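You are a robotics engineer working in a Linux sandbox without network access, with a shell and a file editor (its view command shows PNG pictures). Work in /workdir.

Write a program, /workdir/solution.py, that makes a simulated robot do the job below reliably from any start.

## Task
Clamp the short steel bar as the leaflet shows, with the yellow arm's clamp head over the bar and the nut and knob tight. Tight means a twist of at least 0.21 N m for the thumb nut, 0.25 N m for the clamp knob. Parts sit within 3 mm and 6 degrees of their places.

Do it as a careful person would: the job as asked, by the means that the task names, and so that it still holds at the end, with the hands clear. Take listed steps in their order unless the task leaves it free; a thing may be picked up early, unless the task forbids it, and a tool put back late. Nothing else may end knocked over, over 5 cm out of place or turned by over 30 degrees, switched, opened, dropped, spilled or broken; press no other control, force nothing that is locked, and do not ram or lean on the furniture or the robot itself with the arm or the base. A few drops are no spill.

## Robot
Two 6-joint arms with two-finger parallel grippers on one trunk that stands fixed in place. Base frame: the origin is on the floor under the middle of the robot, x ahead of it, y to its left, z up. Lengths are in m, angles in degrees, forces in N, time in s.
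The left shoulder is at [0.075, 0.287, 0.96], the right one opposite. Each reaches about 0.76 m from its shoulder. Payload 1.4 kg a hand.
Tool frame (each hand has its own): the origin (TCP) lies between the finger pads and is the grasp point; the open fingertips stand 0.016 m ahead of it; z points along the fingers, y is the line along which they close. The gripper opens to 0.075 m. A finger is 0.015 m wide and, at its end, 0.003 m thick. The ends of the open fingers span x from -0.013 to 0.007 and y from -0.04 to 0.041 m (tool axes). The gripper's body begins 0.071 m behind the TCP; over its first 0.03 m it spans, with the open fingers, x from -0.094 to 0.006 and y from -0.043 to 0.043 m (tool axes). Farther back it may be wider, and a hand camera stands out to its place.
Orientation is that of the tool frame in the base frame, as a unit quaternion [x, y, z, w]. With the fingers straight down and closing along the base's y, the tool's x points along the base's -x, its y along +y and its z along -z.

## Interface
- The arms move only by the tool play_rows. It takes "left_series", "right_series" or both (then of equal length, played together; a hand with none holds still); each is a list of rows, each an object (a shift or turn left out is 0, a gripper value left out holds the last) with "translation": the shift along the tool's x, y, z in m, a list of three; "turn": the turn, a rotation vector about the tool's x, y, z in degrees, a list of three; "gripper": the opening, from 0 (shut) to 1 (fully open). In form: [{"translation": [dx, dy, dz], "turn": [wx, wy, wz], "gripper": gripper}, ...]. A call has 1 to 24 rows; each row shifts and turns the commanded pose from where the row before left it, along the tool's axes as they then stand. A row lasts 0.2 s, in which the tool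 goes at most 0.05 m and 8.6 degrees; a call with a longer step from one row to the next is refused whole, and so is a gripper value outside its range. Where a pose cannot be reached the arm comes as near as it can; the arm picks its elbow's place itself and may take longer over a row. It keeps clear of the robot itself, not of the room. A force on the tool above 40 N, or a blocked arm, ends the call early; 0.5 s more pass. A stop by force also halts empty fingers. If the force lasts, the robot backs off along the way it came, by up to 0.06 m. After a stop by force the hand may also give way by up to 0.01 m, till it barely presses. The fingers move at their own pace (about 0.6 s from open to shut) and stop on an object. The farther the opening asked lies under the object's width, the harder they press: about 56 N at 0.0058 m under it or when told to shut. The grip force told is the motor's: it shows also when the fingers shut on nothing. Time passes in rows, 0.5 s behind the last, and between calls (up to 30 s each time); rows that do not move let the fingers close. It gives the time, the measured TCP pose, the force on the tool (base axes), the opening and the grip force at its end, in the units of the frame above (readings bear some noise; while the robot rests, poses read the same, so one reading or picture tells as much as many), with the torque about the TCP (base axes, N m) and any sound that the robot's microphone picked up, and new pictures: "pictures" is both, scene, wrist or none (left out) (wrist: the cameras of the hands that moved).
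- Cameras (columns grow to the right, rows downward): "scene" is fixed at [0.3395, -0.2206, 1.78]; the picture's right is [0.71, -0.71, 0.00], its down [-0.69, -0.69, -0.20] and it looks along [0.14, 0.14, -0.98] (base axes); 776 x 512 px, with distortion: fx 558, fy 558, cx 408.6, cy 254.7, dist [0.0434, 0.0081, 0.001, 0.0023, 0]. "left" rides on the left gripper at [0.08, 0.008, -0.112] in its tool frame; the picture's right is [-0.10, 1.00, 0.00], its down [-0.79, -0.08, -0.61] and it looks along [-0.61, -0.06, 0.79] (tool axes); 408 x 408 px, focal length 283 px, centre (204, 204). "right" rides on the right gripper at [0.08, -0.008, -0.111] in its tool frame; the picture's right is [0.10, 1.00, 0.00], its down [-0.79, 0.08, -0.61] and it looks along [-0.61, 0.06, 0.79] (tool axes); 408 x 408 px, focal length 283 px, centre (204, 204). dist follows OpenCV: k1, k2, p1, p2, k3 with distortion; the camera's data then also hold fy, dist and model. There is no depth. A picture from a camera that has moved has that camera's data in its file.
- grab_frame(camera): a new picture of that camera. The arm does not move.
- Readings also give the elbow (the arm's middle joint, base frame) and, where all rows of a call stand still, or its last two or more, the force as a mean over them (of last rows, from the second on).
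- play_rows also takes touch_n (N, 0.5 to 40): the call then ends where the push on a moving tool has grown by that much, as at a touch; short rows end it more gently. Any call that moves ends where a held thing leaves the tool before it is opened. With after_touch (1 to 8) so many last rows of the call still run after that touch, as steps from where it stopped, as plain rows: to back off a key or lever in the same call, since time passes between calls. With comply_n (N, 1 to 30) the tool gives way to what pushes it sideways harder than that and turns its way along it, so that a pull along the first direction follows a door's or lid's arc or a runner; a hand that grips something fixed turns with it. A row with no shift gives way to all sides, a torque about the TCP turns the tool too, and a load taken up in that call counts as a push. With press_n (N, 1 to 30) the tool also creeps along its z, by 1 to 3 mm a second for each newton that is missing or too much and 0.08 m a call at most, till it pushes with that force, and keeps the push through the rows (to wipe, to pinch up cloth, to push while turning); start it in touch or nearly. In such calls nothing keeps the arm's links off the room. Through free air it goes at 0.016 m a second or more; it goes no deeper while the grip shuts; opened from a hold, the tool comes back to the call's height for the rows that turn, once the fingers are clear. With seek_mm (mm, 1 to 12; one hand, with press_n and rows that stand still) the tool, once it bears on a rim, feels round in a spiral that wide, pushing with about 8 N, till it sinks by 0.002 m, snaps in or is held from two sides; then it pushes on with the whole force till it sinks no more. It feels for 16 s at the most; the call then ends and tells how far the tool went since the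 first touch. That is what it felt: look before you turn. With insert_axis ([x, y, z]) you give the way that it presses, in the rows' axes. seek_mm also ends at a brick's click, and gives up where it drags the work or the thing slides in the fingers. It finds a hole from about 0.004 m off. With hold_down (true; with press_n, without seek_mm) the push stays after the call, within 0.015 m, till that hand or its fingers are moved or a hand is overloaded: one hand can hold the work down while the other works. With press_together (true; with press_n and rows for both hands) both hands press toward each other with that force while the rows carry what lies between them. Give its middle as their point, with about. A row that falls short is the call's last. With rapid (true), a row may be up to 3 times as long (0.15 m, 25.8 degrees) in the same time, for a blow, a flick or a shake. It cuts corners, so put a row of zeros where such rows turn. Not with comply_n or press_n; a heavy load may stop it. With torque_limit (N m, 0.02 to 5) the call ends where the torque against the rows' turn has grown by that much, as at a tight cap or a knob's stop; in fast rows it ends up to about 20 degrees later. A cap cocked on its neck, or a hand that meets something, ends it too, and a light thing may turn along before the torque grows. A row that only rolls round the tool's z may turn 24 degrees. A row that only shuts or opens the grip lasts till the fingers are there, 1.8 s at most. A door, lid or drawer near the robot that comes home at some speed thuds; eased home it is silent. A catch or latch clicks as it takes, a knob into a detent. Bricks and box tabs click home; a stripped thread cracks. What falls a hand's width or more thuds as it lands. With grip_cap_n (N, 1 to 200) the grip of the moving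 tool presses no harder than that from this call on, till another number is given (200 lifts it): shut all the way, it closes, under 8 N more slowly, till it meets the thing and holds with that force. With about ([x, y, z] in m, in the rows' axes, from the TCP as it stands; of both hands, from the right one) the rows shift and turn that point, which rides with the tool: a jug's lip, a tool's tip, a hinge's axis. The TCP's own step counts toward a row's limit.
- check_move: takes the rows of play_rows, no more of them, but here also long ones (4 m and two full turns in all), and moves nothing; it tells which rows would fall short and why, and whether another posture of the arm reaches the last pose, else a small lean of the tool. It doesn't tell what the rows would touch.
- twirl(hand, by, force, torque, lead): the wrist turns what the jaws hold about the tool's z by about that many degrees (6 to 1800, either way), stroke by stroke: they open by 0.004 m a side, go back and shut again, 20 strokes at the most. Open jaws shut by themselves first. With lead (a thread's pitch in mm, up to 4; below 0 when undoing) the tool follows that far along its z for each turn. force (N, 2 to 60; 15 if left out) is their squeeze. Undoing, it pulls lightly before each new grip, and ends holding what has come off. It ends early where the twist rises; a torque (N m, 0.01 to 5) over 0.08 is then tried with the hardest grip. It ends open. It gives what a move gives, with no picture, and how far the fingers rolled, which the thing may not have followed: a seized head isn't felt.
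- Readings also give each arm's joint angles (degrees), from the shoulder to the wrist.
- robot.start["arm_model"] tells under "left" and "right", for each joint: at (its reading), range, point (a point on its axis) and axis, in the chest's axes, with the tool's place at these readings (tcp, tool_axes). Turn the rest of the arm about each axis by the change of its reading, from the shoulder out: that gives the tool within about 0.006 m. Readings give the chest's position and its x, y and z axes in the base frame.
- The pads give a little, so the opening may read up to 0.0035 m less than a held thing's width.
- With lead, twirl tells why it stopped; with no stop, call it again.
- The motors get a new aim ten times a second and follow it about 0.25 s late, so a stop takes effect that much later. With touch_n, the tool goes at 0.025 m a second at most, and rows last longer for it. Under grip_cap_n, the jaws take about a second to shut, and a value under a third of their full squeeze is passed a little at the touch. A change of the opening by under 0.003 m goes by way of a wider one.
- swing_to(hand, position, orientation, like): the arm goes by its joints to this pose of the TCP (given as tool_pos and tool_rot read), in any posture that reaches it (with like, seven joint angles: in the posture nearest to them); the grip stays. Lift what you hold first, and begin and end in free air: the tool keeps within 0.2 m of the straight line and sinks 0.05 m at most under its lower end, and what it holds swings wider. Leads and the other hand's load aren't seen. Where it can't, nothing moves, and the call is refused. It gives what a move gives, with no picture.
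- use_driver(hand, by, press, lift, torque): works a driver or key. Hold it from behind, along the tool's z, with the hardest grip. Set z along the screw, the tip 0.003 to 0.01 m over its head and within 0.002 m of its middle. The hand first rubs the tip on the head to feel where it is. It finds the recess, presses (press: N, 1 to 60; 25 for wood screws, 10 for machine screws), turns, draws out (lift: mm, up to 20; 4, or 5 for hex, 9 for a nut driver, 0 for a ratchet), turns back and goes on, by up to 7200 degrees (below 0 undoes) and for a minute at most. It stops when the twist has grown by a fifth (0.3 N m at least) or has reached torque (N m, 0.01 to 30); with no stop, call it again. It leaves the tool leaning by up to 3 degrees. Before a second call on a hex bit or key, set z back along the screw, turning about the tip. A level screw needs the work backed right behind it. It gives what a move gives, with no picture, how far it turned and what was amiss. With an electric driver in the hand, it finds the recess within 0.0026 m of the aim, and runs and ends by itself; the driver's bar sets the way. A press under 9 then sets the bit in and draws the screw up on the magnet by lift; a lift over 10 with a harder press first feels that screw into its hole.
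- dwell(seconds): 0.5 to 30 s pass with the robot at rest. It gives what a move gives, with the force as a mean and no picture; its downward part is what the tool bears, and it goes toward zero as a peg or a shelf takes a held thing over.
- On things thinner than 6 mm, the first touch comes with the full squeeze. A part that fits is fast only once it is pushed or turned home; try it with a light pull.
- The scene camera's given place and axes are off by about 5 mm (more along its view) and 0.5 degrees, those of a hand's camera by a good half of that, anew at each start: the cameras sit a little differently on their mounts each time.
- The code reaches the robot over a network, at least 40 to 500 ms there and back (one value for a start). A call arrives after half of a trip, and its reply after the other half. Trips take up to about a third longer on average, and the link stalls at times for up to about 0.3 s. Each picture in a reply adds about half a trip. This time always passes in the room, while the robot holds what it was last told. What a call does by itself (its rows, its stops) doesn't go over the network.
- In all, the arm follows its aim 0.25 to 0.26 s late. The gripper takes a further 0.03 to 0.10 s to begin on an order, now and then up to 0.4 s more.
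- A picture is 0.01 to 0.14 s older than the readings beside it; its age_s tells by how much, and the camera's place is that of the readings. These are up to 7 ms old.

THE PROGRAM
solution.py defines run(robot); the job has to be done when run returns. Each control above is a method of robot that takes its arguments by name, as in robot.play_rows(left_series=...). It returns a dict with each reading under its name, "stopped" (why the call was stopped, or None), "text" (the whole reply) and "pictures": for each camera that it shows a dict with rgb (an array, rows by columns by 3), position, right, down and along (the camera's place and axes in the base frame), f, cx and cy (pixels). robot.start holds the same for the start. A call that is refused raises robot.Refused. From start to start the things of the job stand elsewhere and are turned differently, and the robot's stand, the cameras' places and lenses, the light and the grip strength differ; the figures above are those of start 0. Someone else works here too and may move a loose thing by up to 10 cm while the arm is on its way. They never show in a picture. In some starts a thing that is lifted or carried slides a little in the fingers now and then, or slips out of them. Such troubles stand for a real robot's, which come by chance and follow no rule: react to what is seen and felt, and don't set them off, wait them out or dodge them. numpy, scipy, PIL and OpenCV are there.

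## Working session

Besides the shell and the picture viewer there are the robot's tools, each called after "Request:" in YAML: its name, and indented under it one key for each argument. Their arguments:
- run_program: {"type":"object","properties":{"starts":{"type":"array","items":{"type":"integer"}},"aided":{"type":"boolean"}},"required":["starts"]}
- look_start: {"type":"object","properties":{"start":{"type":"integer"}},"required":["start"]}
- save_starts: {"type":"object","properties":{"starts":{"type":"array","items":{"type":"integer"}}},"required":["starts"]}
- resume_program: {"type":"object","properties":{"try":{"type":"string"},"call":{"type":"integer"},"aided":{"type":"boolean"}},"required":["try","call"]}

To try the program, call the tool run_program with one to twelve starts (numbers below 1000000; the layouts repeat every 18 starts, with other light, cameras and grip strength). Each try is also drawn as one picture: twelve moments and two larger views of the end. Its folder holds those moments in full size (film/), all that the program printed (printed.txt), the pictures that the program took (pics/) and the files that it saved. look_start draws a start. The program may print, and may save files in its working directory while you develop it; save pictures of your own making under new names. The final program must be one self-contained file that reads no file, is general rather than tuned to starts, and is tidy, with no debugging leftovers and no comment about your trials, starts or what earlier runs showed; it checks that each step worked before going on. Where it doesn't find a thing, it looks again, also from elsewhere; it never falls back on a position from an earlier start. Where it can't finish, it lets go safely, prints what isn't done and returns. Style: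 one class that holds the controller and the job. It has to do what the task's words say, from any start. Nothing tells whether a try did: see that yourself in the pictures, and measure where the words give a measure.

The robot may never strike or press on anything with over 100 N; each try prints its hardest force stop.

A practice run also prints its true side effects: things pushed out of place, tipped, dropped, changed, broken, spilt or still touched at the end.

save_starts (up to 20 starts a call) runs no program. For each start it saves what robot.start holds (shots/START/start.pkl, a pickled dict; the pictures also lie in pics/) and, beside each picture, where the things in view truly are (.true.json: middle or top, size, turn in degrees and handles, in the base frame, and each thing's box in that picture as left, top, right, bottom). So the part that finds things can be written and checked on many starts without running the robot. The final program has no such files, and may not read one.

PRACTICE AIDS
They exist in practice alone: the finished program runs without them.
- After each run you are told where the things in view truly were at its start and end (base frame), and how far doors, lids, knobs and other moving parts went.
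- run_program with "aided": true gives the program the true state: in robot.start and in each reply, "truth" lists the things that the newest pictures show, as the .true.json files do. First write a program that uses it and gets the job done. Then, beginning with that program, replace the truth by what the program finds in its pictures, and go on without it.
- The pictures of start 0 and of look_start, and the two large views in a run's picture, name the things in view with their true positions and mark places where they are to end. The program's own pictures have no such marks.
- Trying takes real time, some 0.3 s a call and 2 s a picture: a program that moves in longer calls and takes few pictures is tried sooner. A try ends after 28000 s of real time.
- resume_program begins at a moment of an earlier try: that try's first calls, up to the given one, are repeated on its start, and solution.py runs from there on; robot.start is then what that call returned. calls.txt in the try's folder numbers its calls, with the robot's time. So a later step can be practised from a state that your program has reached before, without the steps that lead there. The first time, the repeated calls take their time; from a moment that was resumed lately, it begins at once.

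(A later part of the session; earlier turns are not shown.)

Request:
run_program:
  starts: [420,421,422,427,429,430,431,416,417,423,424,428]
  aided: true

```text
start 420: the program ran to its end; ended at 1089 s after 517 calls; force stops 0; side effects: none; picture: runs/045_start420/film.png
truly, at the start (base frame, m): vee block middle [0.229, 0.135, 0.755], turned 22.0 degrees; vee block middle [0.381, 0.255, 0.755], turned -44.0 degrees; end stop middle [0.32, 0.312, 0.753], turned -50.0 degrees; short steel bar middle [0.326, 0.148, 0.76], turned -45.0 degrees; index pin middle [0.601, -0.141, 0.767], turned -45.0 degrees; small ram middle [0.644, -0.184, 0.776], turned -45.0 degrees; thumb nut middle [0.523, -0.185, 0.748], turned 153.0 degrees; clamp knob middle [0.688, -0.262, 0.754], turned 59.0 degrees; small clamp arm middle [0.447, 0.108, 0.832], slid to 0.0 (shut 0.0, open 0.164); leaflet middle [0.657, 0.298, 0.873], turned -55.0 degrees
truly, at the end (base frame, m): vee block middle [0.464, -0.059, 0.767], turned 135.0 degrees; vee block middle [0.518, -0.005, 0.767], turned -45.0 degrees; end stop middle [0.425, -0.098, 0.765], turned -45.0 degrees; short steel bar middle [0.491, -0.033, 0.782], turned -45.0 degrees; index pin middle [0.573, 0.049, 0.851], turned 3.0 degrees; thumb nut middle [0.414, -0.109, 0.785], turned 173.0 degrees; clamp knob middle [0.493, -0.033, 0.86], turned -89.0 degrees; leaflet middle [0.657, 0.298, 0.873], turned -55.0 degrees
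truly, parts that move: small clamp arm slides from 0 (shut) to 164 (open) mm: 0 at the start, 0 to 131.7 on the way, 131.6 at the end; flat parts box right lid wing turns from 90 (shut) to 0 (open) degrees: 0 at the start, 0 to 0 on the way, 0 at the end
The bar is clamped.

start 421: the program ran to its end; ended at 1178 s after 544 calls; force stops 0; side effects: none; picture: runs/045_start421/film.png
truly, at the start (base frame, m): vee block middle [0.209, 0.087, 0.755], turned 5.0 degrees; vee block middle [0.237, 0.184, 0.755], turned 96.0 degrees; end stop middle [0.322, 0.238, 0.753], turned -64.0 degrees; short steel bar middle [0.326, 0.148, 0.76], turned -45.0 degrees; index pin middle [0.601, -0.141, 0.767], turned -45.0 degrees; small ram middle [0.644, -0.184, 0.776], turned -45.0 degrees; thumb nut middle [0.695, -0.137, 0.748], turned 82.0 degrees; clamp knob middle [0.522, -0.234, 0.754], turned -55.0 degrees; small clamp arm middle [0.447, 0.108, 0.832], slid to 0.0 (shut 0.0, open 0.164); leaflet middle [0.589, 0.274, 0.873], turned -52.0 degrees
truly, at the end (base frame, m): vee block middle [0.464, -0.059, 0.767], turned -45.0 degrees; vee block middle [0.519, -0.005, 0.767], turned -45.0 degrees; end stop middle [0.426, -0.098, 0.765], turned -45.0 degrees; short steel bar middle [0.491, -0.032, 0.782], turned -45.0 degrees; index pin middle [0.573, 0.049, 0.851], turned 4.0 degrees; small ram middle [0.493, -0.032, 0.83], turned -16.0 degrees; thumb nut middle [0.414, -0.109, 0.785], turned 160.0 degrees; clamp knob middle [0.492, -0.033, 0.86], turned 156.0 degrees; leaflet middle [0.589, 0.274, 0.873], turned -52.0 degrees; flat parts box right back ear middle [0.007, 0.585, 0.741], turned to 0.0 degrees (shut 90.0, open 0.0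); flat parts box right lid wing middle [0.057, 0.648, 0.741], turned to 0.0 degrees (shut 90.0, open 0.0); flat parts box right side middle [-0.05, 0.527, 0.741], turned to 0.0 degrees (shut 90.0, open 0.0)
truly, parts that move: small clamp arm slides from 0 (shut) to 164 (open) mm: 0 at the start, 0 to 131.5 on the way, 131.4 at the end; flat parts box right back ear turns from 90 (shut) to 0 (open) degrees: 0 at the start, 0 to 0 on the way, 0 at the end; flat parts box right lid wing turns from 90 (shut) to 0 (open) degrees: 0 at the start, 0 to 0 on the way, 0 at the end; flat parts box right side turns from 90 (shut) to 0 (open) degrees: 0 at the start, 0 to 0 on the way, 0 at the end
The bar is clamped.

start 422: the program ran to its end; ended at 1145 s after 604 calls; force stops 0; side effects: none; picture: runs/045_start422/film.png
truly, at the start (base frame, m): vee block middle [0.265, 0.106, 0.755], turned -46.0 degrees; vee block middle [0.487, 0.31, 0.755], turned 127.0 degrees; end stop middle [0.277, 0.332, 0.753], turned 66.0 degrees; short steel bar middle [0.361, 0.183, 0.76], turned -45.0 degrees; index pin middle [0.636, -0.106, 0.767], turned -45.0 degrees; small ram middle [0.679, -0.148, 0.776], turned -45.0 degrees; thumb nut middle [0.498, -0.202, 0.748], turned 131.0 degrees; clamp knob middle [0.636, -0.253, 0.754], turned -14.0 degrees; small clamp arm middle [0.483, 0.143, 0.832], slid to 0.0 (shut 0.0, open 0.164)
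truly, at the end (base frame, m): vee block middle [0.554, 0.031, 0.767], turned -45.0 degrees; vee block middle [0.5, -0.023, 0.767], turned 135.0 degrees; end stop middle [0.46, -0.062, 0.765], turned -45.0 degrees; short steel bar middle [0.526, 0.003, 0.782], turned -45.0 degrees; index pin middle [0.608, 0.085, 0.851], turned -35.0 degrees; thumb nut middle [0.449, -0.074, 0.785], turned 158.0 degrees; clamp knob middle [0.527, 0.004, 0.86], turned -160.0 degrees; shaft collar middle [0.155, 0.559, 0.748], turned -45.0 degrees; flat parts box right back ear middle [0.043, 0.62, 0.741], turned to 0.0 degrees (shut 90.0, open 0.0); flat parts box right side middle [-0.015, 0.562, 0.741], turned to 0.0 degrees (shut 90.0, open 0.0); flat parts box right lid wing middle [0.093, 0.684, 0.741], turned to 0.0 degrees (shut 90.0, open 0.0)
truly, parts that move: small clamp arm slides from 0 (shut) to 164 (open) mm: 0 at the start, 0 to 130.9 on the way, 130.2 at the end; flat parts box right back ear turns from 90 (shut) to 0 (open) degrees: 0 at the start, 0 to 0 on the way, 0 at the end; flat parts box right side turns from 90 (shut) to 0 (open) degrees: 0 at the start, 0 to 0 on the way, 0 at the end; flat parts box right lid wing turns from 90 (shut) to 0 (open) degrees: 0 at the start, 0 to 0 on the way, 0 at the end
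The bar is clamped.

start 427: the program ran to its end; ended at 848 s after 250 calls; force stops 0; side effects: none; picture: runs/045_start427/film.png
truly, at the start (base frame, m): vee block middle [0.232, 0.055, 0.755], turned 54.0 degrees; vee block middle [0.181, 0.133, 0.755], turned 24.0 degrees; end stop middle [0.325, 0.241, 0.753], turned -134.0 degrees; short steel bar middle [0.326, 0.148, 0.76], turned -45.0 degrees; index pin middle [0.601, -0.141, 0.767], turned -45.0 degrees; small ram middle [0.644, -0.184, 0.776], turned -45.0 degrees; thumb nut middle [0.658, -0.284, 0.748], turned -44.0 degrees; clamp knob middle [0.662, -0.03, 0.754], turned -47.0 degrees; small clamp arm middle [0.447, 0.108, 0.832], slid to 0.0 (shut 0.0, open 0.164)
truly, at the end (base frame, m): vee block middle [0.518, -0.005, 0.767], turned -45.0 degrees; vee block middle [0.18, 0.139, 0.755], turned 15.0 degrees; end stop middle [0.325, 0.241, 0.753], turned -134.0 degrees; short steel bar middle [0.326, 0.148, 0.76], turned -45.0 degrees; index pin middle [0.601, -0.141, 0.767], turned -45.0 degrees; small ram middle [0.644, -0.184, 0.776], turned -45.0 degrees; thumb nut middle [0.658, -0.284, 0.748], turned -44.0 degrees; clamp knob middle [0.64, -0.041, 0.754], turned -47.0 degrees; shaft collar middle [0.12, 0.523, 0.748], turned -45.0 degrees; small clamp arm middle [0.447, 0.108, 0.832], slid to 0.0 (shut 0.0, open 0.164); flat parts box right back ear middle [0.007, 0.585, 0.741], turned to 0.0 degrees (shut 90.0, open 0.0); flat parts box right side middle [-0.05, 0.527, 0.741], turned to 0.0 degrees (shut 90.0, open 0.0)
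truly, parts that move: small clamp arm slides from 0 (shut) to 164 (open) mm: 0 at the start, 0 to 0 on the way, 0 at the end; flat parts box right back ear turns from 90 (shut) to 0 (open) degrees: 0 at the start, 0 to 0 on the way, 0 at the end; flat parts box right lid wing turns from 90 (shut) to 0 (open) degrees: 0 at the start, 0 to 0 on the way, 0 at the end; flat parts box right side turns from 90 (shut) to 0 (open) degrees: 0 at the start, 0 to 0 on the way, 0 at the end
FAILED near vee block in its pocket the vee block is not in its place
Stopped: the vee block is not in its place. Not done: near vee block in its pocket; end stop on its stud and dowel; thumb nut tight; bar in the vees at the stop; clamp arm between its marks; index pin in; ram in the clamp head; clamp knob tight.

start 429: the program ran to its end; ended at 1384 s after 642 calls; force stops 0; side effects: none; picture: runs/045_start429/film.png
truly, at the start (base frame, m): vee block middle [0.238, 0.087, 0.755], turned 177.0 degrees; vee block middle [0.185, 0.246, 0.755], turned 83.0 degrees; end stop middle [0.37, 0.259, 0.753], turned 178.0 degrees; short steel bar middle [0.326, 0.148, 0.76], turned -45.0 degrees; index pin middle [0.601, -0.141, 0.767], turned -45.0 degrees; small ram middle [0.644, -0.184, 0.776], turned -45.0 degrees; thumb nut middle [0.555, -0.239, 0.748], turned 59.0 degrees; clamp knob middle [0.698, -0.056, 0.754], turned -174.0 degrees; small clamp arm middle [0.447, 0.108, 0.832], slid to 0.0 (shut 0.0, open 0.164); leaflet middle [0.706, 0.197, 0.873], turned -32.0 degrees
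truly, at the end (base frame, m): vee block middle [0.518, -0.005, 0.767], turned 135.0 degrees; vee block middle [0.464, -0.058, 0.767], turned -45.0 degrees; end stop middle [0.426, -0.097, 0.765], turned 135.0 degrees; short steel bar middle [0.491, -0.032, 0.782], turned -45.0 degrees; index pin middle [0.573, 0.05, 0.851], turned 3.0 degrees; thumb nut middle [0.414, -0.109, 0.785], turned 90.0 degrees; clamp knob middle [0.491, -0.032, 0.86], turned 21.0 degrees; shaft collar middle [0.12, 0.523, 0.748], turned -45.0 degrees; flat parts box right back ear middle [0.007, 0.585, 0.741], turned to 0.0 degrees (shut 90.0, open 0.0); flat parts box right lid wing middle [0.057, 0.648, 0.741], turned to 0.0 degrees (shut 90.0, open 0.0); flat parts box right side middle [-0.05, 0.527, 0.741], turned to 0.0 degrees (shut 90.0, open 0.0)
truly, parts that move: small clamp arm slides from 0 (shut) to 164 (open) mm: 0 at the start, 0 to 130 on the way, 129.9 at the end; flat parts box right side turns from 90 (shut) to 0 (open) degrees: 0 at the start, 0 to 0 on the way, 0 at the end; flat parts box right front ear turns from 90 (shut) to 0 (open) degrees: -0 at the start, -0 to -0 on the way, -0 at the end; flat parts box right back ear turns from 90 (shut) to 0 (open) degrees: 0 at the start, 0 to 0 on the way, 0 at the end; flat parts box right lid wing turns from 90 (shut) to 0 (open) degrees: 0 at the start, 0 to 0 on the way, 0 at the end
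The bar is clamped.

start 430: the program ran to its end; ended at 1149 s after 514 calls; force stops 0; side effects: none; picture: runs/045_start430/film.png
truly, at the start (base frame, m): vee block middle [0.247, -0.155, 0.755], turned -80.0 degrees; vee block middle [0.529, -0.123, 0.755], turned -118.0 degrees; end stop middle [0.324, -0.066, 0.753], turned 134.0 degrees; short steel bar middle [0.385, -0.176, 0.76], turned -90.0 degrees; index pin middle [0.375, -0.575, 0.767], turned -90.0 degrees; small ram middle [0.375, -0.635, 0.776], turned -90.0 degrees; thumb nut middle [0.485, -0.675, 0.748], turned -64.0 degrees; clamp knob middle [0.257, -0.638, 0.754], turned 145.0 degrees; brass flange middle [0.325, 0.235, 0.749], turned -90.0 degrees; flat parts box right front ear middle [0.303, 0.358, 0.741], turned to -0.0 degrees (shut 90.0, open 0.0); flat parts box right side middle [0.387, 0.358, 0.741], turned to 0.0 degrees (shut 90.0, open 0.0); steel pinion middle [0.415, 0.225, 0.748], turned -90.0 degrees; flat parts box right back ear middle [0.469, 0.358, 0.741], turned to 0.0 degrees (shut 90.0, open 0.0); flat parts box front wall middle [0.305, 0.475, 0.741], turned to -0.0 degrees (shut 90.0, open 0.0); flat parts box wall top middle [0.281, 0.475, 0.741], turned to -0.0 degrees (shut 90.0, open 0.0); flat parts box inner wall middle [0.258, 0.475, 0.741], turned to 0.0 degrees (shut 90.0, open 0.0)
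truly, at the end (base frame, m): vee block middle [0.337, -0.42, 0.767], turned -90.0 degrees; vee block middle [0.413, -0.42, 0.767], turned -90.0 degrees; end stop middle [0.282, -0.42, 0.765], turned 91.0 degrees; short steel bar middle [0.375, -0.42, 0.782], turned -90.0 degrees; index pin middle [0.489, -0.421, 0.851], turned -21.0 degrees; thumb nut middle [0.265, -0.42, 0.785], turned 77.0 degrees; clamp knob middle [0.375, -0.421, 0.86], turned -3.0 degrees; small clamp arm middle [0.443, -0.421, 0.832], slid to 0.1306 (shut 0.0, open 0.164); brass flange middle [0.325, 0.235, 0.749], turned -90.0 degrees; steel pinion middle [0.415, 0.225, 0.748], turned -90.0 degrees; shaft collar middle [0.505, 0.235, 0.748], turned -90.0 degrees; flat parts box right lid wing middle [0.549, 0.368, 0.741], turned to 0.0 degrees (shut 90.0, open 0.0); flat parts box lid middle [0.547, 0.475, 0.741], turned to -0.0 degrees (shut 90.0, open 0.0)
truly, parts that move: flat parts box right front ear turns from 90 (shut) to 0 (open) degrees: -0 at the start, -0 to -0 on the way, -0 at the end; flat parts box right side turns from 90 (shut) to 0 (open) degrees: 0 at the start, 0 to 0 on the way, 0 at the end; flat parts box right back ear turns from 90 (shut) to 0 (open) degrees: 0 at the start, 0 to 0 on the way, 0 at the end; flat parts box front wall turns from 90 (shut) to 0 (open) degrees: -0 at the start, -0 to -0 on the way, -0 at the end; flat parts box wall top turns from 90 (shut) to 0 (open) degrees: -0 at the start, -0 to -0 on the way, -0 at the end; flat parts box inner wall turns from 90 (shut) to 0 (open) degrees: 0 at the start, 0 to 0 on the way, 0 at the end; small clamp arm slides from 0 (shut) to 164 (open) mm: 0 at the start, 0 to 130.6 on the way, 130.6 at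 the end; flat parts box back wall turns from 90 (shut) to 0 (open) degrees: -0 at the start, -0 to -0 on the way, -0 at the end
The bar is clamped.

start 431: the program ran to its end; ended at 1349 s after 719 calls; force stops 0; side effects: none; picture: runs/045_start431/film.png
truly, at the start (base frame, m): vee block middle [0.315, 0.377, 0.755], turned -90.0 degrees; vee block middle [0.237, 0.134, 0.755], turned -82.0 degrees; end stop middle [0.24, 0.229, 0.753], turned -34.0 degrees; short steel bar middle [0.361, 0.183, 0.76], turned -45.0 degrees; index pin middle [0.636, -0.106, 0.767], turned -45.0 degrees; small ram middle [0.679, -0.148, 0.776], turned -45.0 degrees; thumb nut middle [0.544, -0.213, 0.748], turned 137.0 degrees; clamp knob middle [0.724, -0.071, 0.754], turned 86.0 degrees; small clamp arm middle [0.483, 0.143, 0.832], slid to 0.0 (shut 0.0, open 0.164); leaflet middle [0.679, 0.231, 0.873], turned -52.0 degrees
truly, at the end (base frame, m): vee block middle [0.5, -0.023, 0.767], turned 135.0 degrees; vee block middle [0.554, 0.031, 0.767], turned 135.0 degrees; end stop middle [0.46, -0.062, 0.765], turned -45.0 degrees; short steel bar middle [0.525, 0.003, 0.782], turned -45.0 degrees; index pin middle [0.608, 0.084, 0.851], turned -30.0 degrees; small ram middle [0.528, 0.003, 0.83], turned -15.0 degrees; thumb nut middle [0.449, -0.074, 0.785], turned 159.0 degrees; clamp knob middle [0.528, 0.002, 0.86], turned -81.0 degrees; steel pinion middle [0.099, 0.488, 0.748], turned -45.0 degrees; shaft collar middle [0.155, 0.559, 0.748], turned -45.0 degrees; flat parts box right back ear middle [0.043, 0.62, 0.741], turned to 0.0 degrees (shut 90.0, open 0.0); flat parts box right side middle [-0.015, 0.562, 0.741], turned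 to 0.0 degrees (shut 90.0, open 0.0); flat parts box right lid wing middle [0.093, 0.684, 0.741], turned to 0.0 degrees (shut 90.0, open 0.0)
truly, parts that move: small clamp arm slides from 0 (shut) to 164 (open) mm: 0 at the start, 0 to 131.9 on the way, 131.8 at the end; flat parts box right side turns from 90 (shut) to 0 (open) degrees: 0 at the start, 0 to 0 on the way, 0 at the end; flat parts box right lid wing turns from 90 (shut) to 0 (open) degrees: 0 at the start, 0 to 0 on the way, 0 at the end; flat parts box right back ear turns from 90 (shut) to 0 (open) degrees: 0 at the start, 0 to 0 on the way, 0 at the end; flat parts box right front ear turns from 90 (shut) to 0 (open) degrees: -0 at the start, -0 to -0 on the way, -0 at the end
The bar is clamped.

start 416: the program ran to its end; ended at 1153 s after 612 calls; force stops 0; side effects: none; picture: runs/045_start416/film.png
truly, at the start (base frame, m): vee block middle [0.274, 0.261, 0.755], turned -25.0 degrees; vee block middle [0.2, 0.096, 0.755], turned -58.0 degrees; end stop middle [0.402, 0.253, 0.753], turned 70.0 degrees; short steel bar middle [0.326, 0.148, 0.76], turned -45.0 degrees; index pin middle [0.601, -0.141, 0.767], turned -45.0 degrees; small ram middle [0.643, -0.184, 0.776], turned -45.0 degrees; thumb nut middle [0.754, -0.201, 0.748], turned 24.0 degrees; clamp knob middle [0.531, -0.196, 0.754], turned 157.0 degrees; small clamp arm middle [0.447, 0.108, 0.832], slid to 0.0 (shut 0.0, open 0.164); leaflet middle [0.687, 0.31, 0.873], turned -41.0 degrees
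truly, at the end (base frame, m): vee block middle [0.519, -0.005, 0.767], turned -45.0 degrees; vee block middle [0.465, -0.058, 0.767], turned 135.0 degrees; end stop middle [0.425, -0.098, 0.765], turned 135.0 degrees; short steel bar middle [0.491, -0.033, 0.782], turned -45.0 degrees; index pin middle [0.573, 0.049, 0.851], turned 3.0 degrees; thumb nut middle [0.414, -0.109, 0.785], turned 97.0 degrees; clamp knob middle [0.492, -0.033, 0.86], turned 2.0 degrees; shaft collar middle [0.12, 0.523, 0.748], turned -45.0 degrees; flat parts box right back ear middle [0.008, 0.585, 0.741], turned to 0.0 degrees (shut 90.0, open 0.0); flat parts box right lid wing middle [0.057, 0.648, 0.741], turned to 0.0 degrees (shut 90.0, open 0.0)
truly, parts that move: small clamp arm slides from 0 (shut) to 164 (open) mm: 0 at the start, 0 to 131.6 on the way, 131.5 at the end; flat parts box right back ear turns from 90 (shut) to 0 (open) degrees: 0 at the start, 0 to 0 on the way, 0 at the end; flat parts box right lid wing turns from 90 (shut) to 0 (open) degrees: 0 at the start, 0 to 0 on the way, 0 at the end; flat parts box right side turns from 90 (shut) to 0 (open) degrees: 0 at the start, 0 to 0 on the way, 0 at the end; flat parts box right front ear turns from 90 (shut) to 0 (open) degrees: -0 at the start, -0 to -0 on the way, -0 at the end
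The bar is clamped.

start 417: the program ran to its end; ended at 981 s after 510 calls; force stops 0; side effects: none; picture: runs/045_start417/film.png
truly, at the start (base frame, m): vee block middle [0.254, 0.35, 0.755], turned -152.0 degrees; vee block middle [0.291, 0.25, 0.755], turned -9.0 degrees; end stop middle [0.376, 0.451, 0.753], turned 29.0 degrees; short steel bar middle [0.361, 0.325, 0.76], turned -45.0 degrees; index pin middle [0.636, 0.035, 0.767], turned -45.0 degrees; small ram middle [0.679, -0.007, 0.776], turned -45.0 degrees; thumb nut middle [0.58, -0.027, 0.748], turned -169.0 degrees; clamp knob middle [0.682, 0.098, 0.754], turned -167.0 degrees; small clamp arm middle [0.483, 0.285, 0.832], slid to 0.0 (shut 0.0, open 0.164); leaflet middle [0.595, 0.488, 0.873], turned -53.0 degrees
truly, at the end (base frame, m): vee block middle [0.499, 0.118, 0.767], turned -45.0 degrees; vee block middle [0.554, 0.172, 0.767], turned 135.0 degrees; end stop middle [0.46, 0.079, 0.765], turned 135.0 degrees; short steel bar middle [0.525, 0.144, 0.782], turned -45.0 degrees; index pin middle [0.609, 0.226, 0.851], turned -35.0 degrees; thumb nut middle [0.449, 0.068, 0.785], turned -146.0 degrees; clamp knob middle [0.527, 0.145, 0.86], turned 4.0 degrees; steel pinion middle [0.099, 0.629, 0.748], turned -45.0 degrees; brass flange middle [0.028, 0.573, 0.749], turned -45.0 degrees; leaflet middle [0.595, 0.488, 0.873], turned -53.0 degrees; shaft collar middle [0.156, 0.7, 0.748], turned -45.0 degrees; small clamp arm middle [0.575, 0.192, 0.832], slid to 0.1305 (shut 0.0, open 0.164)
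truly, parts that move: small clamp arm slides from 0 (shut) to 164 (open) mm: 0 at the start, 0 to 130.5 on the way, 130.5 at the end; flat parts box right front ear turns from 90 (shut) to 0 (open) degrees: -0 at the start, -0 to -0 on the way, -0 at the end; flat parts box right side turns from 90 (shut) to 0 (open) degrees: 0 at the start, 0 to 0 on the way, 0 at the end
The bar is clamped.

start 423: the program ran to its end; ended at 1083 s after 512 calls; force stops 0; side effects: none; picture: runs/045_start423/film.png
truly, at the start (base frame, m): vee block middle [0.515, -0.027, 0.755], turned -162.0 degrees; vee block middle [0.383, -0.079, 0.755], turned -24.0 degrees; end stop middle [0.46, 0.108, 0.753], turned 143.0 degrees; short steel bar middle [0.485, -0.076, 0.76], turned -90.0 degrees; index pin middle [0.475, -0.475, 0.767], turned -90.0 degrees; small ram middle [0.475, -0.535, 0.776], turned -90.0 degrees; thumb nut middle [0.551, -0.506, 0.748], turned 134.0 degrees; clamp knob middle [0.391, -0.614, 0.754], turned -154.0 degrees; brass flange middle [0.425, 0.335, 0.749], turned -90.0 degrees; small clamp arm middle [0.543, -0.19, 0.832], slid to 0.0 (shut 0.0, open 0.164); flat parts box right front ear middle [0.404, 0.458, 0.741], turned to -0.0 degrees (shut 90.0, open 0.0); steel pinion middle [0.515, 0.325, 0.748], turned -90.0 degrees; flat parts box right side middle [0.487, 0.458, 0.741], turned to 0.0 degrees (shut 90.0, open 0.0); flat parts box inner wall middle [0.358, 0.575, 0.741], turned to 0.0 degrees (shut 90.0, open 0.0); flat parts box wall top middle [0.381, 0.575, 0.741], turned to -0.0 degrees (shut 90.0, open 0.0); flat parts box front wall middle [0.405, 0.575, 0.741], turned to -0.0 degrees (shut 90.0, open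 0.0)
truly, at the end (base frame, m): vee block middle [0.437, -0.32, 0.767], turned 90.0 degrees; vee block middle [0.513, -0.32, 0.767], turned -90.0 degrees; end stop middle [0.382, -0.32, 0.765], turned 90.0 degrees; short steel bar middle [0.475, -0.32, 0.782], turned -90.0 degrees; index pin middle [0.59, -0.32, 0.851], turned -16.0 degrees; thumb nut middle [0.365, -0.32, 0.785], turned 157.0 degrees; clamp knob middle [0.475, -0.319, 0.86], turned 72.0 degrees; small clamp arm middle [0.542, -0.319, 0.832], slid to 0.129 (shut 0.0, open 0.164); flat parts box right back ear middle [0.569, 0.458, 0.741], turned to 0.0 degrees (shut 90.0, open 0.0)
truly, parts that move: small clamp arm slides from 0 (shut) to 164 (open) mm: 0 at the start, 0 to 129.7 on the way, 129 at the end; flat parts box right front ear turns from 90 (shut) to 0 (open) degrees: -0 at the start, -0 to -0 on the way, -0 at the end; flat parts box right side turns from 90 (shut) to 0 (open) degrees: 0 at the start, 0 to 0 on the way, 0 at the end; flat parts box inner wall turns from 90 (shut) to 0 (open) degrees: 0 at the start, 0 to 0 on the way, 0 at the end; flat parts box wall top turns from 90 (shut) to 0 (open) degrees: -0 at the start, -0 to -0 on the way, -0 at the end; flat parts box front wall turns from 90 (shut) to 0 (open) degrees: -0 at the start, -0 to -0 on the way, -0 at the end; flat parts box right back ear turns from 90 (shut) to 0 (open) degrees: 0 at the start, 0 to 0 on the way, 0 at the end
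The bar is clamped.

start 424: the program ran to its end; ended at 981 s after 511 calls; force stops 0; side effects: none; picture: runs/045_start424/film.png
truly, at the start (base frame, m): vee block middle [0.325, -0.085, 0.755], turned -127.0 degrees; vee block middle [0.44, 0.009, 0.755], turned -63.0 degrees; end stop middle [0.357, 0.009, 0.753], turned 31.0 degrees; short steel bar middle [0.485, -0.076, 0.76], turned -90.0 degrees; index pin middle [0.475, -0.475, 0.767], turned -90.0 degrees; small ram middle [0.475, -0.535, 0.776], turned -90.0 degrees; thumb nut middle [0.57, -0.55, 0.748], turned -8.0 degrees; clamp knob middle [0.316, -0.376, 0.754], turned -141.0 degrees; brass flange middle [0.425, 0.335, 0.749], turned -90.0 degrees; flat parts box right front ear middle [0.403, 0.458, 0.741], turned to -0.0 degrees (shut 90.0, open 0.0); steel pinion middle [0.515, 0.325, 0.748], turned -90.0 degrees; flat parts box right side middle [0.487, 0.458, 0.741], turned to 0.0 degrees (shut 90.0, open 0.0); flat parts box inner wall middle [0.358, 0.575, 0.741], turned to 0.0 degrees (shut 90.0, open 0.0); flat parts box wall top middle [0.381, 0.575, 0.741], turned to -0.0 degrees (shut 90.0, open 0.0); flat parts box front wall middle [0.405, 0.575, 0.741], turned to -0.0 degrees (shut 90.0, open 0.0); flat parts box right back ear middle [0.569, 0.458, 0.741], turned to 0.0 degrees (shut 90.0, open 0.0)
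truly, at the end (base frame, m): vee block middle [0.437, -0.32, 0.767], turned -90.0 degrees; vee block middle [0.513, -0.32, 0.767], turned -90.0 degrees; end stop middle [0.381, -0.32, 0.765], turned -90.0 degrees; short steel bar middle [0.474, -0.32, 0.782], turned -90.0 degrees; index pin middle [0.589, -0.32, 0.851], turned -20.0 degrees; small ram middle [0.475, -0.321, 0.83], turned -101.0 degrees; thumb nut middle [0.365, -0.32, 0.785], turned 53.0 degrees; clamp knob middle [0.475, -0.32, 0.86], turned 53.0 degrees; small clamp arm middle [0.543, -0.32, 0.832], slid to 0.1303 (shut 0.0, open 0.164); shaft collar middle [0.605, 0.335, 0.748], turned -90.0 degrees
truly, parts that move: flat parts box right front ear turns from 90 (shut) to 0 (open) degrees: -0 at the start, -0 to -0 on the way, -0 at the end; flat parts box right side turns from 90 (shut) to 0 (open) degrees: 0 at the start, 0 to 0 on the way, 0 at the end; flat parts box inner wall turns from 90 (shut) to 0 (open) degrees: 0 at the start, 0 to 0 on the way, 0 at the end; flat parts box wall top turns from 90 (shut) to 0 (open) degrees: -0 at the start, -0 to -0 on the way, -0 at the end; flat parts box front wall turns from 90 (shut) to 0 (open) degrees: -0 at the start, -0 to -0 on the way, -0 at the end; flat parts box right back ear turns from 90 (shut) to 0 (open) degrees: 0 at the start, 0 to 0 on the way, 0 at the end; small clamp arm slides from 0 (shut) to 164 (open) mm: 0 at the start, 0 to 130.5 on the way, 130.3 at the end; flat parts box back wall turns from 90 (shut) to 0 (open) degrees: -0 at the start, -0 to -0 on the way, -0 at the end
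The bar is clamped.

start 428: the program ran to its end; ended at 1008 s after 485 calls; force stops 0; side effects: none; picture: runs/045_start428/film.png
truly, at the start (base frame, m): vee block middle [0.308, -0.028, 0.755], turned 103.0 degrees; vee block middle [0.4, -0.053, 0.755], turned -128.0 degrees; end stop middle [0.585, -0.06, 0.753], turned 72.0 degrees; short steel bar middle [0.435, -0.126, 0.76], turned -90.0 degrees; index pin middle [0.425, -0.525, 0.767], turned -90.0 degrees; small ram middle [0.425, -0.585, 0.776], turned -90.0 degrees; thumb nut middle [0.53, -0.601, 0.748], turned -93.0 degrees; clamp knob middle [0.306, -0.609, 0.754], turned 49.0 degrees; brass flange middle [0.375, 0.285, 0.749], turned -90.0 degrees; flat parts box right front ear middle [0.353, 0.408, 0.741], turned to -0.0 degrees (shut 90.0, open 0.0); small clamp arm middle [0.493, -0.24, 0.832], slid to 0.0 (shut 0.0, open 0.164); steel pinion middle [0.465, 0.275, 0.748], turned -90.0 degrees; flat parts box right side middle [0.437, 0.408, 0.741], turned to 0.0 degrees (shut 90.0, open 0.0); flat parts box inner wall middle [0.308, 0.525, 0.741], turned to 0.0 degrees (shut 90.0, open 0.0); flat parts box wall top middle [0.331, 0.525, 0.741], turned to -0.0 degrees (shut 90.0, open 0.0); flat parts box front wall middle [0.355, 0.525, 0.741], turned to -0.0 degrees (shut 90.0, open 0.0)
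truly, at the end (base frame, m): vee block middle [0.387, -0.37, 0.767], turned 90.0 degrees; vee block middle [0.463, -0.37, 0.767], turned 90.0 degrees; end stop middle [0.332, -0.37, 0.765], turned 90.0 degrees; short steel bar middle [0.424, -0.37, 0.782], turned -90.0 degrees; index pin middle [0.539, -0.369, 0.851], turned -21.0 degrees; small ram middle [0.425, -0.37, 0.83], turned -91.0 degrees; thumb nut middle [0.315, -0.37, 0.785], turned -132.0 degrees; clamp knob middle [0.425, -0.37, 0.86], turned -83.0 degrees; small clamp arm middle [0.493, -0.37, 0.832], slid to 0.1295 (shut 0.0, open 0.164); flat parts box right front ear middle [0.353, 0.408, 0.741], turned to -0.0 degrees (shut 90.0, open 0.0); flat parts box inner wall middle [0.308, 0.525, 0.741], turned to 0.0 degrees (shut 90.0, open 0.0); flat parts box wall top middle [0.331, 0.525, 0.741], turned to -0.0 degrees (shut 90.0, open 0.0); flat parts box front wall middle [0.355, 0.525, 0.741], turned to -0.0 degrees (shut 90.0, open 0.0); flat parts box middle [0.437, 0.525, 0.741], turned -90.0 degrees; steel pinion middle [0.465, 0.275, 0.748], turned -90.0 degrees; flat parts box right back ear middle [0.519, 0.408, 0.741], turned to 0.0 degrees (shut 90.0, open 0.0)
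truly, parts that move: flat parts box right front ear turns from 90 (shut) to 0 (open) degrees: -0 at the start, -0 to -0 on the way, -0 at the end; small clamp arm slides from 0 (shut) to 164 (open) mm: 0 at the start, 0 to 130.6 on the way, 129.5 at the end; flat parts box right side turns from 90 (shut) to 0 (open) degrees: 0 at the start, 0 to 0 on the way, 0 at the end; flat parts box inner wall turns from 90 (shut) to 0 (open) degrees: 0 at the start, 0 to 0 on the way, 0 at the end; flat parts box wall top turns from 90 (shut) to 0 (open) degrees: -0 at the start, -0 to -0 on the way, -0 at the end; flat parts box front wall turns from 90 (shut) to 0 (open) degrees: -0 at the start, -0 to -0 on the way, -0 at the end; flat parts box left front ear turns from 90 (shut) to 0 (open) degrees: -0 at the start, -0 to -0 on the way, -0 at the end; flat parts box right back ear turns from 90 (shut) to 0 (open) degrees: 0 at the start, 0 to 0 on the way, 0 at the end
The bar is clamped.
```

```bash
cd /workdir; ./ev 12
```

```text
== /workdir/runs/045_start416
<plan move(left lean-20 w45 cost9.8 to<-135.0 -75.0 11.5 y0 t0> relay) 2.5s
<pick False 2.1s
<plan move(left lean15 w28 cost6.9 to<-75.0 -65.0 12.1 y120 t0> relay) 3.3s
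#610  {'grip_cap_n': 200} <0.4 -6.1 171.3 y-90 t19> F [-2.8 -0.5 -1.4] w75.0  
CK end call 612 clock 1153.0 cpu 110
== /workdir/runs/045_start417
#508  {'grip_cap_n': 200} <-5.8 -0.8 182.8 y-162 t14> F [ 2.8 -0.2  1.9] w75.0  
CK end call 510 clock 980.7 cpu 83
== /workdir/runs/045_start420
<plan move(left lean15 w28 cost5.3 to<-75.0 -65.0 12.1 y120 t0> relay) 2.7s
#515  {'grip_cap_n': 200} <-0.4 -7.9 169.8 y-91 t19> F [-0.9 -1.  -0.1] w74.8  
CK end call 517 clock 1089.3 cpu 91
== /workdir/runs/045_start421
<plan move(left lean-15 w45 cost6.3 to<-135.0 -75.0 11.5 y0 t0> relay) 2.1s
#542  {'grip_cap_n': 200} <0.5 -4.8 175.5 y-93 t15> F [4.3 3.4 1.5] w74.8  
CK end call 544 clock 1177.5 cpu 91
== /workdir/runs/045_start422
<plan move(left lean-5 w25 cost7.0 to<-245.0 -110.0 -0.5 y30 t0> relay) 3.5s
<pick False 1.3s
<pick False 0.8s
<plan move(left lean-10 w28 cost4.4 to<-245.0 -110.0 0.1 y30 t0> relay) 2.7s
#602  {'grip_cap_n': 200} <-0.8 -5.8 169.7 y-99 t29> F [4.  2.3 1.8] w74.9  
CK end call 604 clock 1145.0 cpu 105
== /workdir/runs/045_start423
#44  {'grip_cap_n': 200} <-300.3 57.9 78.9 y-72 t22> F [ 6.   3.5 -0.1] w75.2  
#510  {'grip_cap_n': 200} <-0.3 -2.7 181.6 y-92 t10> F [ 0.5 -0.1 -1.2] w74.6  
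CK end call 512 clock 1082.7 cpu 85
== /workdir/runs/045_start424
#509  {'grip_cap_n': 200} <1.2 -1.9 180.8 y-83 t10> F [-2.3 -0.2 -1.6] w74.7  
CK end call 511 clock 981.3 cpu 84
== /workdir/runs/045_start427
<rake_plan rake(right cost10.7 way[ -5.2 -29.5  -0. ] <124.6 138.7 38.1 y-167 t59>) 2.7s
<rake_plan rake(left cost69.4 way[-26.  15.  -0.] <-307.6 -125.6 44.7 y-138 t35>) 7.7s
<plan move(left lean-20 w25 cost7.9 to<-75.0 -65.0 11.5 y-90 t0> relay) 11.3s
<pick False 0.9s
<plan move(left lean-20 w25 cost19.5 to<-75.0 -65.0 11.5 y-90 t0> relay) 9.9s
<pick False 1.0s
<plan move(left lean-20 w25 cost25.5 to<-75.0 -65.0 11.5 y-90 t0> relay) 10.8s
<pick False 1.2s
<plan move(left lean-20 w25 cost31.7 to<-75.0 -65.0 11.5 y-90 t0> relay) 10.8s
<pick False 1.1s
<plan move(left lean-20 w25 cost37.7 to<-75.0 -65.0 11.5 y-90 t0> relay) 10.8s
<pick False 0.8s
<plan move(left lean-10 w25 cost42.4 to<-133.4 -75.0 13.4 y0 t5> relay) 8.5s
<pick False 0.9s
<rake_plan rake(left cost12.8 way[ 49.8 -41.8  -0. ] <-346.8 -77.8 59.2 y-112 t38>) 10.7s
<pick False 0.9s
<plan move(left lean-20 w25 cost42.4 to<-75.0 -65.0 11.5 y-90 t0> relay) 10.4s
<pick False 1.3s
<plan move(left lean-10 w25 cost53.5 to<-133.4 -75.0 13.4 y0 t5> relay) 12.1s
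<pick False 0.9s
<plan move(left lean-10 w25 cost58.3 to<-133.4 -75.0 13.4 y0 t5> relay) 11.1s
<pick False 0.8s
<plan move(left lean-20 w25 cost63.7 to<-75.0 -65.0 11.5 y-90 t0> relay) 9.6s
<pick False 1.1s
<plan move(left lean-20 w25 cost69.4 to<-75.0 -65.0 11.5 y-90 t0> relay) 8.2s
<pick False 1.2s
<plan move(left lean-10 w25 cost74.5 to<-133.4 -75.0 13.4 y0 t5> relay) 9.1s
<pick False 0.7s
<plan move(left lean-20 w25 cost80.3 to<-75.0 -65.0 11.5 y-90 t0> relay) 9.4s
<pick False 0.9s
<plan move(left lean-10 w25 cost85.0 to<-133.4 -75.0 13.4 y0 t5> relay) 8.2s
<pick False 0.6s
<rake_plan rake(left cost33.0 way[ 61.1 -22.2  -0. ] <-352.3 -89.7 59.2 y-128 t38>) 12.3s
<rake_plan rake(right cost12.3 way[ 49.8 -41.8  -0. ] <-345.3 -76.8 58.7 y-117 t41>) 10.4s
<rake_plan rake(left cost20.6 way[-41.8  49.8  -0. ] <-324.4 -104.4 57.0 y-160 t50>) 9.1s
Trouble the vee block is not in its place
CK end call 250 clock 847.5 cpu 322
== /workdir/runs/045_start428
<plan move(right lean35 w28 cost9.8 to<-328.7 -50.8 2.8 y-120 t5> relay) 3.3s
#483  {'grip_cap_n': 200} <1.1 -3.6 180.0 y-86 t9> F [0.1 0.9 0.5] w74.5  
CK end call 485 clock 1008.1 cpu 86
== /workdir/runs/045_start429
<rake_plan rake(left cost22.8 way[ 49.8 -41.8  -0. ] <-446.8 4.6 45.1 y-125 t32>) 5.4s
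<plan move(left lean-30 w45 cost9.6 to<-135.0 -75.0 11.5 y-0 t0> relay) 11.5s
#60 left hand out of reach, approached as far as the arm can: row 11 (row 11: the arm would meet the robot's b
<pick False 0.5s
<plan move(left lean-40 w45 cost15.1 to<-135.0 -75.0 11.5 y0 t0> relay) 10.8s
#84 left hand out of reach, approached as far as the arm can: row 3 (row 3: the arm would meet the robot's bod
<pick False 1.5s
<plan move(left lean-25 w45 cost16.6 to<-135.0 -75.0 11.5 y-0 t0> relay) 9.8s
#86 left hand out of reach, approached as far as the arm can: row 1 (row 1: the arm would meet the robot's bod
<pick False 0.2s
<plan move(left lean-25 w45 cost22.6 to<-135.0 -75.0 11.5 y-0 t0> relay) 9.1s
#89 left hand out of reach, approached as far as the arm can: row 1 (row 1: the arm would meet the robot's bod
<pick False 0.4s
<plan move(left lean-10 w45 cost26.6 to<-135.0 -75.0 11.5 y-0 t0> relay) 11.0s
#92 left hand out of reach, approached as far as the arm can: row 1 (row 1: the arm would meet the robot's bod
<pick False 0.3s
<plan move(left lean-35 w45 cost30.5 to<-135.0 -75.0 11.5 y-0 t0> relay) 10.7s
#95 left hand out of reach, approached as far as the arm can: row 1 (row 1: the arm would meet the robot's bod
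<pick False 0.4s
<plan move(left lean-5 w45 cost33.6 to<-135.0 -75.0 11.5 y-0 t0> relay) 9.9s
#98 left hand out of reach, approached as far as the arm can: row 1 (row 1: the arm would meet the robot's bod
<pick False 0.5s
<plan move(left lean-35 w45 cost37.2 to<-135.0 -75.0 11.5 y-0 t0> relay) 10.9s
#101 left hand out of reach, approached as far as the arm can: row 1 (row 1: the arm would meet the robot's bo
<pick False 0.4s
<plan move(left lean-5 w45 cost40.3 to<-135.0 -75.0 11.5 y-0 t0> relay) 10.0s
#104 left hand out of reach, approached as far as the arm can: row 1 (row 1: the arm would meet the robot's bo
<pick False 0.4s
<plan move(left lean-35 w45 cost43.9 to<-135.0 -75.0 11.5 y-0 t0> relay) 10.8s
#107 left hand out of reach, approached as far as the arm can: row 1 (row 1: the arm would meet the robot's bo
<pick False 0.4s
<plan move(left lean-5 w45 cost47.0 to<-135.0 -75.0 11.5 y-0 t0> relay) 9.4s
#110 left hand out of reach, approached as far as the arm can: row 1 (row 1: the arm would meet the robot's bo
<pick False 0.4s
<plan move(left lean-35 w45 cost50.6 to<-135.0 -75.0 11.5 y-0 t0> relay) 11.7s
#113 left hand out of reach, approached as far as the arm can: row 1 (row 1: the arm would meet the robot's bo
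<pick False 0.4s
<plan move(left lean-5 w45 cost53.7 to<-135.0 -75.0 11.5 y-0 t0> relay) 12.8s
#116 left hand out of reach, approached as far as the arm can: row 1 (row 1: the arm would meet the robot's bo
<pick False 0.4s
<plan move(left lean-35 w45 cost57.3 to<-135.0 -75.0 11.5 y-0 t0> relay) 11.5s
#119 left hand out of reach, approached as far as the arm can: row 1 (row 1: the arm would meet the robot's bo
REFUSED swing_to it found no way there; nothing moved
<pick False 0.4s
<plan move(left lean-5 w45 cost60.4 to<-135.0 -75.0 11.5 y-0 t0> relay) 13.5s
#120 left hand out of reach, approached as far as the arm can: row 1 (row 1: the arm would meet the robot's bo
<pick False 0.5s
<plan move(left lean-35 w45 cost64.0 to<-135.0 -75.0 11.5 y-0 t0> relay) 12.7s
#639  {'grip_cap_n': 200} <-1.3 -3.6 171.3 y-105 t15> F [4.6 3.  1.7] w74.6  
CK end call 641 clock 1384.3 cpu 285
== /workdir/runs/045_start430
sits False @109 fit(0.63 32) [-0.7  2.1 -0.  -0.3 -0.   0.7] true [   0. -110.   53.] y118 t0 err [ 0.   0.  -
#512  {'grip_cap_n': 200} <-0.3 -5.5 183.2 y-101 t10> F [ 1.4 -1.   1.1] w74.5  
CK end call 514 clock 1148.4 cpu 84
== /workdir/runs/045_start431
<plan move(left lean-15 w45 cost7.4 to<-245.0 -110.0 -0.5 y60 t0> relay) 2.7s
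<plan move(left lean-10 w64 cost4.6 to<-243.7 -109.3 1.2 y30 t5> relay) 2.7s
#146  {'grip_cap_n': 200} <-243.7 -108.7 26.8 y-150 t4> F [-0.2 -0.2  0. ] w75.0  
#160  {'grip_cap_n': 200} <-234.6 -123.4 76.4 y-62 t11> F [-0.8 -0.7 -1.7] w75.1  
<rake_plan rake(right cost10.6 way[-15. -26.  -0.] <203.3 101.4 36.7 y-47 t65>) 3.6s
#717  {'grip_cap_n': 200} <-3.2 -5.4 169.7 y-111 t35> F [3.7 2.9 1.5] w74.8  
CK end call 719 clock 1348.6 cpu 118
```

```bash
cd /workdir && D=runs/045_start427 W=200 ./o "CHECKPOINT far" 110
```

```text
runs/045_start427
=== CHECKPOINT far_vee_block_in_its_pocket call 53 clock 99.2 cpu 19
>install vee block <0.0 -38.0 12.0 y0 t0> fn 0 @53
 >search vee block @53
 >plan vee block <0.0 -38.0 12.0 y0 t0> 0 22 @53
 >plan vee block <0.0 -38.0 12.0 y0 t0> 0 15 @53
 >rake vee block @53
  >rake_plan vee block @53
  <rake_plan rake(left cost69.4 way[-26.  15.  -0.] <-307.6 -125.6 44.7 y-138 t35>) 7.7s
    travel @54 right <100.7 -414.2 285.3 y-161 t7> True
  travel @55 left <-307.6 -125.6 89.7 y-138 t35> True
   sight_fixture False @55 0.4s
  track vee block False @55 0.1s
  settle True @56 [-1.2 -0.1  0.5]
  sight_fixture False @57 0.1s
  track vee block False @57 0.0s
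  settle True @61 [-1.  -0.2 -1.1]
  sight_fixture False @62 0.1s
  track vee block False @62 0.0s
  settle True @64 [-1.3 -0.4 -0.3]
 <rake None 9.4s
 >search vee block @67
  >look_at [-359.5 -100.6   -0. ] 300 skip=0 @67
   travel @68 left <-346.8 -114.8 174.1 y153 t10> True
     fix fit(0.59 36) tool moved [0.8 0.3 0.1]
    spot vee block [-341.  -99.   15.] u0 ev7.9; [-344.  -93.   22.] u90 ev7.5; [-344.  -93.   22.] u90 ev5.5;
     = vee block <-341.4 -99.5 -0.5 y60 t0> up0 sh0.38 cov0.75 ev8 true [-340.7  -98.9   15. ] y60 t0 err [-0.7 -0.6 -0.3]
  <look_at left 0.9s
  >identify vee block @68
   >look_at [-341.4  -99.5   14.7] 200 scan=False bearing=23.01 @68
    travel @69 left <-311.1 -87.6 89.7 y-146 t10> True
    sight_fixture False @69 0.1s
   <look_at left 0.3s
   spot vee block [-337.  -96.   22.] u90 ev5.0; [-337.  -96.   22.] u90 ev4.2; [-340.  -97.   22.] u90 ev3.9;
   >look_at [-341.4  -99.5   14.7] 200 scan=False bearing=83.01 @69
    travel @70 left <-317.0 -78.0 89.7 y-126 t10> True
     fix fit(0.66 54) tool moved [ 0.5  1.3 -0.2]
   <look_at left 0.4s
   spot vee block [-336.  -91.   22.] u90 ev4.5; [-341.  -95.   22.] u90 ev3.2;
   >look_at [-341.4  -99.5   14.7] 200 scan=False bearing=142.79 @70
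    travel @71 left <-316.9 -78.1 89.7 y-127 t10> True
     fix fit(0.67 54) tool moved [0.2 0.4 0.1]
   <look_at left 0.4s
   IDENT vee block <-341.5 -99.6 -0.5 y60 t0> up0 true [-340.7  -98.9   15. ] y60 t0 err [-0.8 -0.7 -0.3]
  <identify None 3.5s
 <search None 4.4s
 >plan vee block <0.0 -38.0 12.0 y0 t0> 0 22 @71
 <plan move(left lean-20 w25 cost7.9 to<-75.0 -65.0 11.5 y-90 t0> relay) 11.3s
 >pick vee block move(left lean-20 w25 cost7.9 to<-75.0 -65.0 11.5 y-90 t0> relay) @71
  travel @72 left <-333.9 -86.3 70.5 y-120 t20> True
   sight_fixture False @72 0.0s
    = vee block <-341.2 -100.1 -0.5 y60 t0> up0 sh0.37 cov0.61 ev11 true [-340.7  -98.9   15. ] y60 t0 err [-0.4 -1.2 -0.3]
  settle True @73 [-1.3 -0.8  0.8]
  sight_fixture False @74 0.0s
  track vee block False @74 0.1s
 <pick False 0.9s
 >search vee block @75
  >look_at [-341.2 -100.1   -0. ] 300 skip=0 @75
   travel @76 left <-322.2 -102.7 174.1 y-167 t10> True
     fix fit(0.70 64) tool moved [0.2 0.3 0.1]
    spot vee block [-336.  -93.   22.] u90 ev7.0; [-340.  -94.   22.] u90 ev6.6; [-340.  -94.   22.] u90 ev5.7;
     = vee block <-348.8 -84.8 22.2 y-35 t90> up90 sh0.37 cov0.79 ev7 true [-340.7  -98.9   15. ] y60 t0 err [4.4 5.5 7.2]
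  <look_at left 1.1s
  >identify vee block @76
   >look_at [-336.3  -93.4   22.2] 200 scan=False bearing=21.65 @76
    travel @77 left <-303.8 -91.9 97.2 y-165 t10> True
     fix fit(0.59 48) tool moved [-0.5  0.2 -0.3]
   <look_at left 0.3s
   spot vee block [-341.  -99.   15.] u0 ev17.2; [-342.  -99.   22.] u90 ev16.5; [-341.  -99.   15.] u180 ev8.8;
   >look_at [-336.3  -93.4   22.2] 200 scan=False bearing=81.59 @77
    travel @78 left <-312.4 -71.4 97.2 y-125 t10> True
     fix fit(0.71 74) tool moved [0.3 0.5 0.2]
   <look_at left 0.4s
   spot vee block [-339.  -96.   15.] u0 ev7.2; [-342.  -96.   22.] u90 ev6.0; [-337.  -92.   15.] u180 ev5.8;
   >look_at [-336.3  -93.4   22.2] 200 scan=False bearing=141.52 @78
      travel @79 left <-464.3 149.1 284.7 y-108 t9> True
    travel @80 right <-287.5 -102.7 87.5 y-1 t50> True
    sight_fixture False @80 0.0s
   <look_at right 0.4s
   spot vee block [-346. -100.   15.] u0 ev46.6; [-352.  -99.   12.] u90 ev16.7;
   IDENT vee block <-346.1 -99.6 -0.5 y60 t0> up0 true [-340.7  -98.9   15. ] y60 t0 err [-5.4 -0.7 -0.3]
  <identify None 3.3s
 <search None 4.4s
 >plan vee block <0.0 -38.0 12.0 y0 t0> 0 22 @80
 <plan move(left lean-20 w25 cost19.5 to<-75.0 -65.0 11.5 y-90 t0> relay) 9.9s
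 >pick vee block move(left lean-20 w25 cost19.5 to<-75.0 -65.0 11.5 y-90 t0> relay) @80
    travel @81 right <101.1 -415.3 285.2 y-161 t7> True
  travel @82 left <-338.5 -86.3 70.5 y-120 t20> True
   sight_fixture False @82 0.0s
    = vee block <-341.2 -99.3 -0.5 y60 t0> up0 sh0.36 cov0.57 ev10 true [-340.7  -98.9   15. ] y60 t0 err [-0.5 -0.4 -0.3]
  settle True @83 [0.1 0.2 2.3]
  sight_fixture False @84 0.0s
  track vee block False @84 0.2s
 <pick False 1.0s
 >search vee block @85
  >look_at [-341.2  -99.3   -0. ] 300 skip=0 @85
   travel @86 left <-322.3 -101.9 174.1 y-167 t10> True
     fix fit(0.70 64) tool moved [0.2 0.3 0.1]
    spot vee block [-340.  -94.   22.] u90 ev7.0; [-336.  -94.   22.] u90 ev6.7; [-340.  -94.   22.] u90 ev6.3;
     = vee block <-347.8 -107.2 22.2 y59 t90> up90 sh0.37 cov0.85 ev7 true [-340.7  -98.9   15. ] y60 t0 err [0.7 4.7 7.2]
  <look_at left 1.1s
  >identify vee block @86
   >look_at [-340.   -94.2   22.2] 200 scan=False bearing=22.38 @86
    travel @87 left <-309.9 -81.9 97.2 y-145 t10> True
    sight_fixture False @87 0.1s
   <look_at left 0.3s
   >look_at [-340.   -94.2   22.2] 200 scan=False bearing=82.38 @87
    travel @88 left <-316.0 -72.3 97.2 y-125 t10> True
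     fix fit(0.72 73) tool moved [-0.  0.  0.]
   <look_at left 0.2s
   spot vee block [-339.  -96.   15.] u0 ev6.0; [-337.  -99.   22.] u90 ev3.8; [-336.  -89.   15.] u180 ev3.7;
```

```bash
cd /workdir && D=runs/045_start427 ./m 4 0.55 55 57 62 68 72 74 76 80 && ls runs/045_start427/dbg | head -50 | tr '\n' ' '
```

```text
0000l.jpg 0000r.jpg 0002r.jpg 0004l.jpg 0006r.jpg 0011r.jpg 0017r.jpg 0021r.jpg 0022r.jpg 0023r.jpg 0024r.jpg 0025r.jpg 0027r.jpg 0031r.jpg 0035r.jpg 0037r.jpg 0041r.jpg 0050r.jpg 0053r.jpg 0055l.jpg 0057l.jpg 0062l.jpg 0068l.jpg 0069l.jpg 0070l.jpg 0071l.jpg 0072l.jpg 0074l.jpg 0076l.jpg 0077l.jpg 0078l.jpg 0080r.jpg 0082l.jpg 0084l.jpg 0086l.jpg 0087l.jpg 0088l.jpg 0090r.jpg 0092l.jpg 0095l.jpg 0097l.jpg 0098l.jpg 0099l.jpg 0101r.jpg 0103l.jpg 0107l.jpg 0109l.jpg 0110l.jpg 0111l.jpg 0113r.jpg 
```

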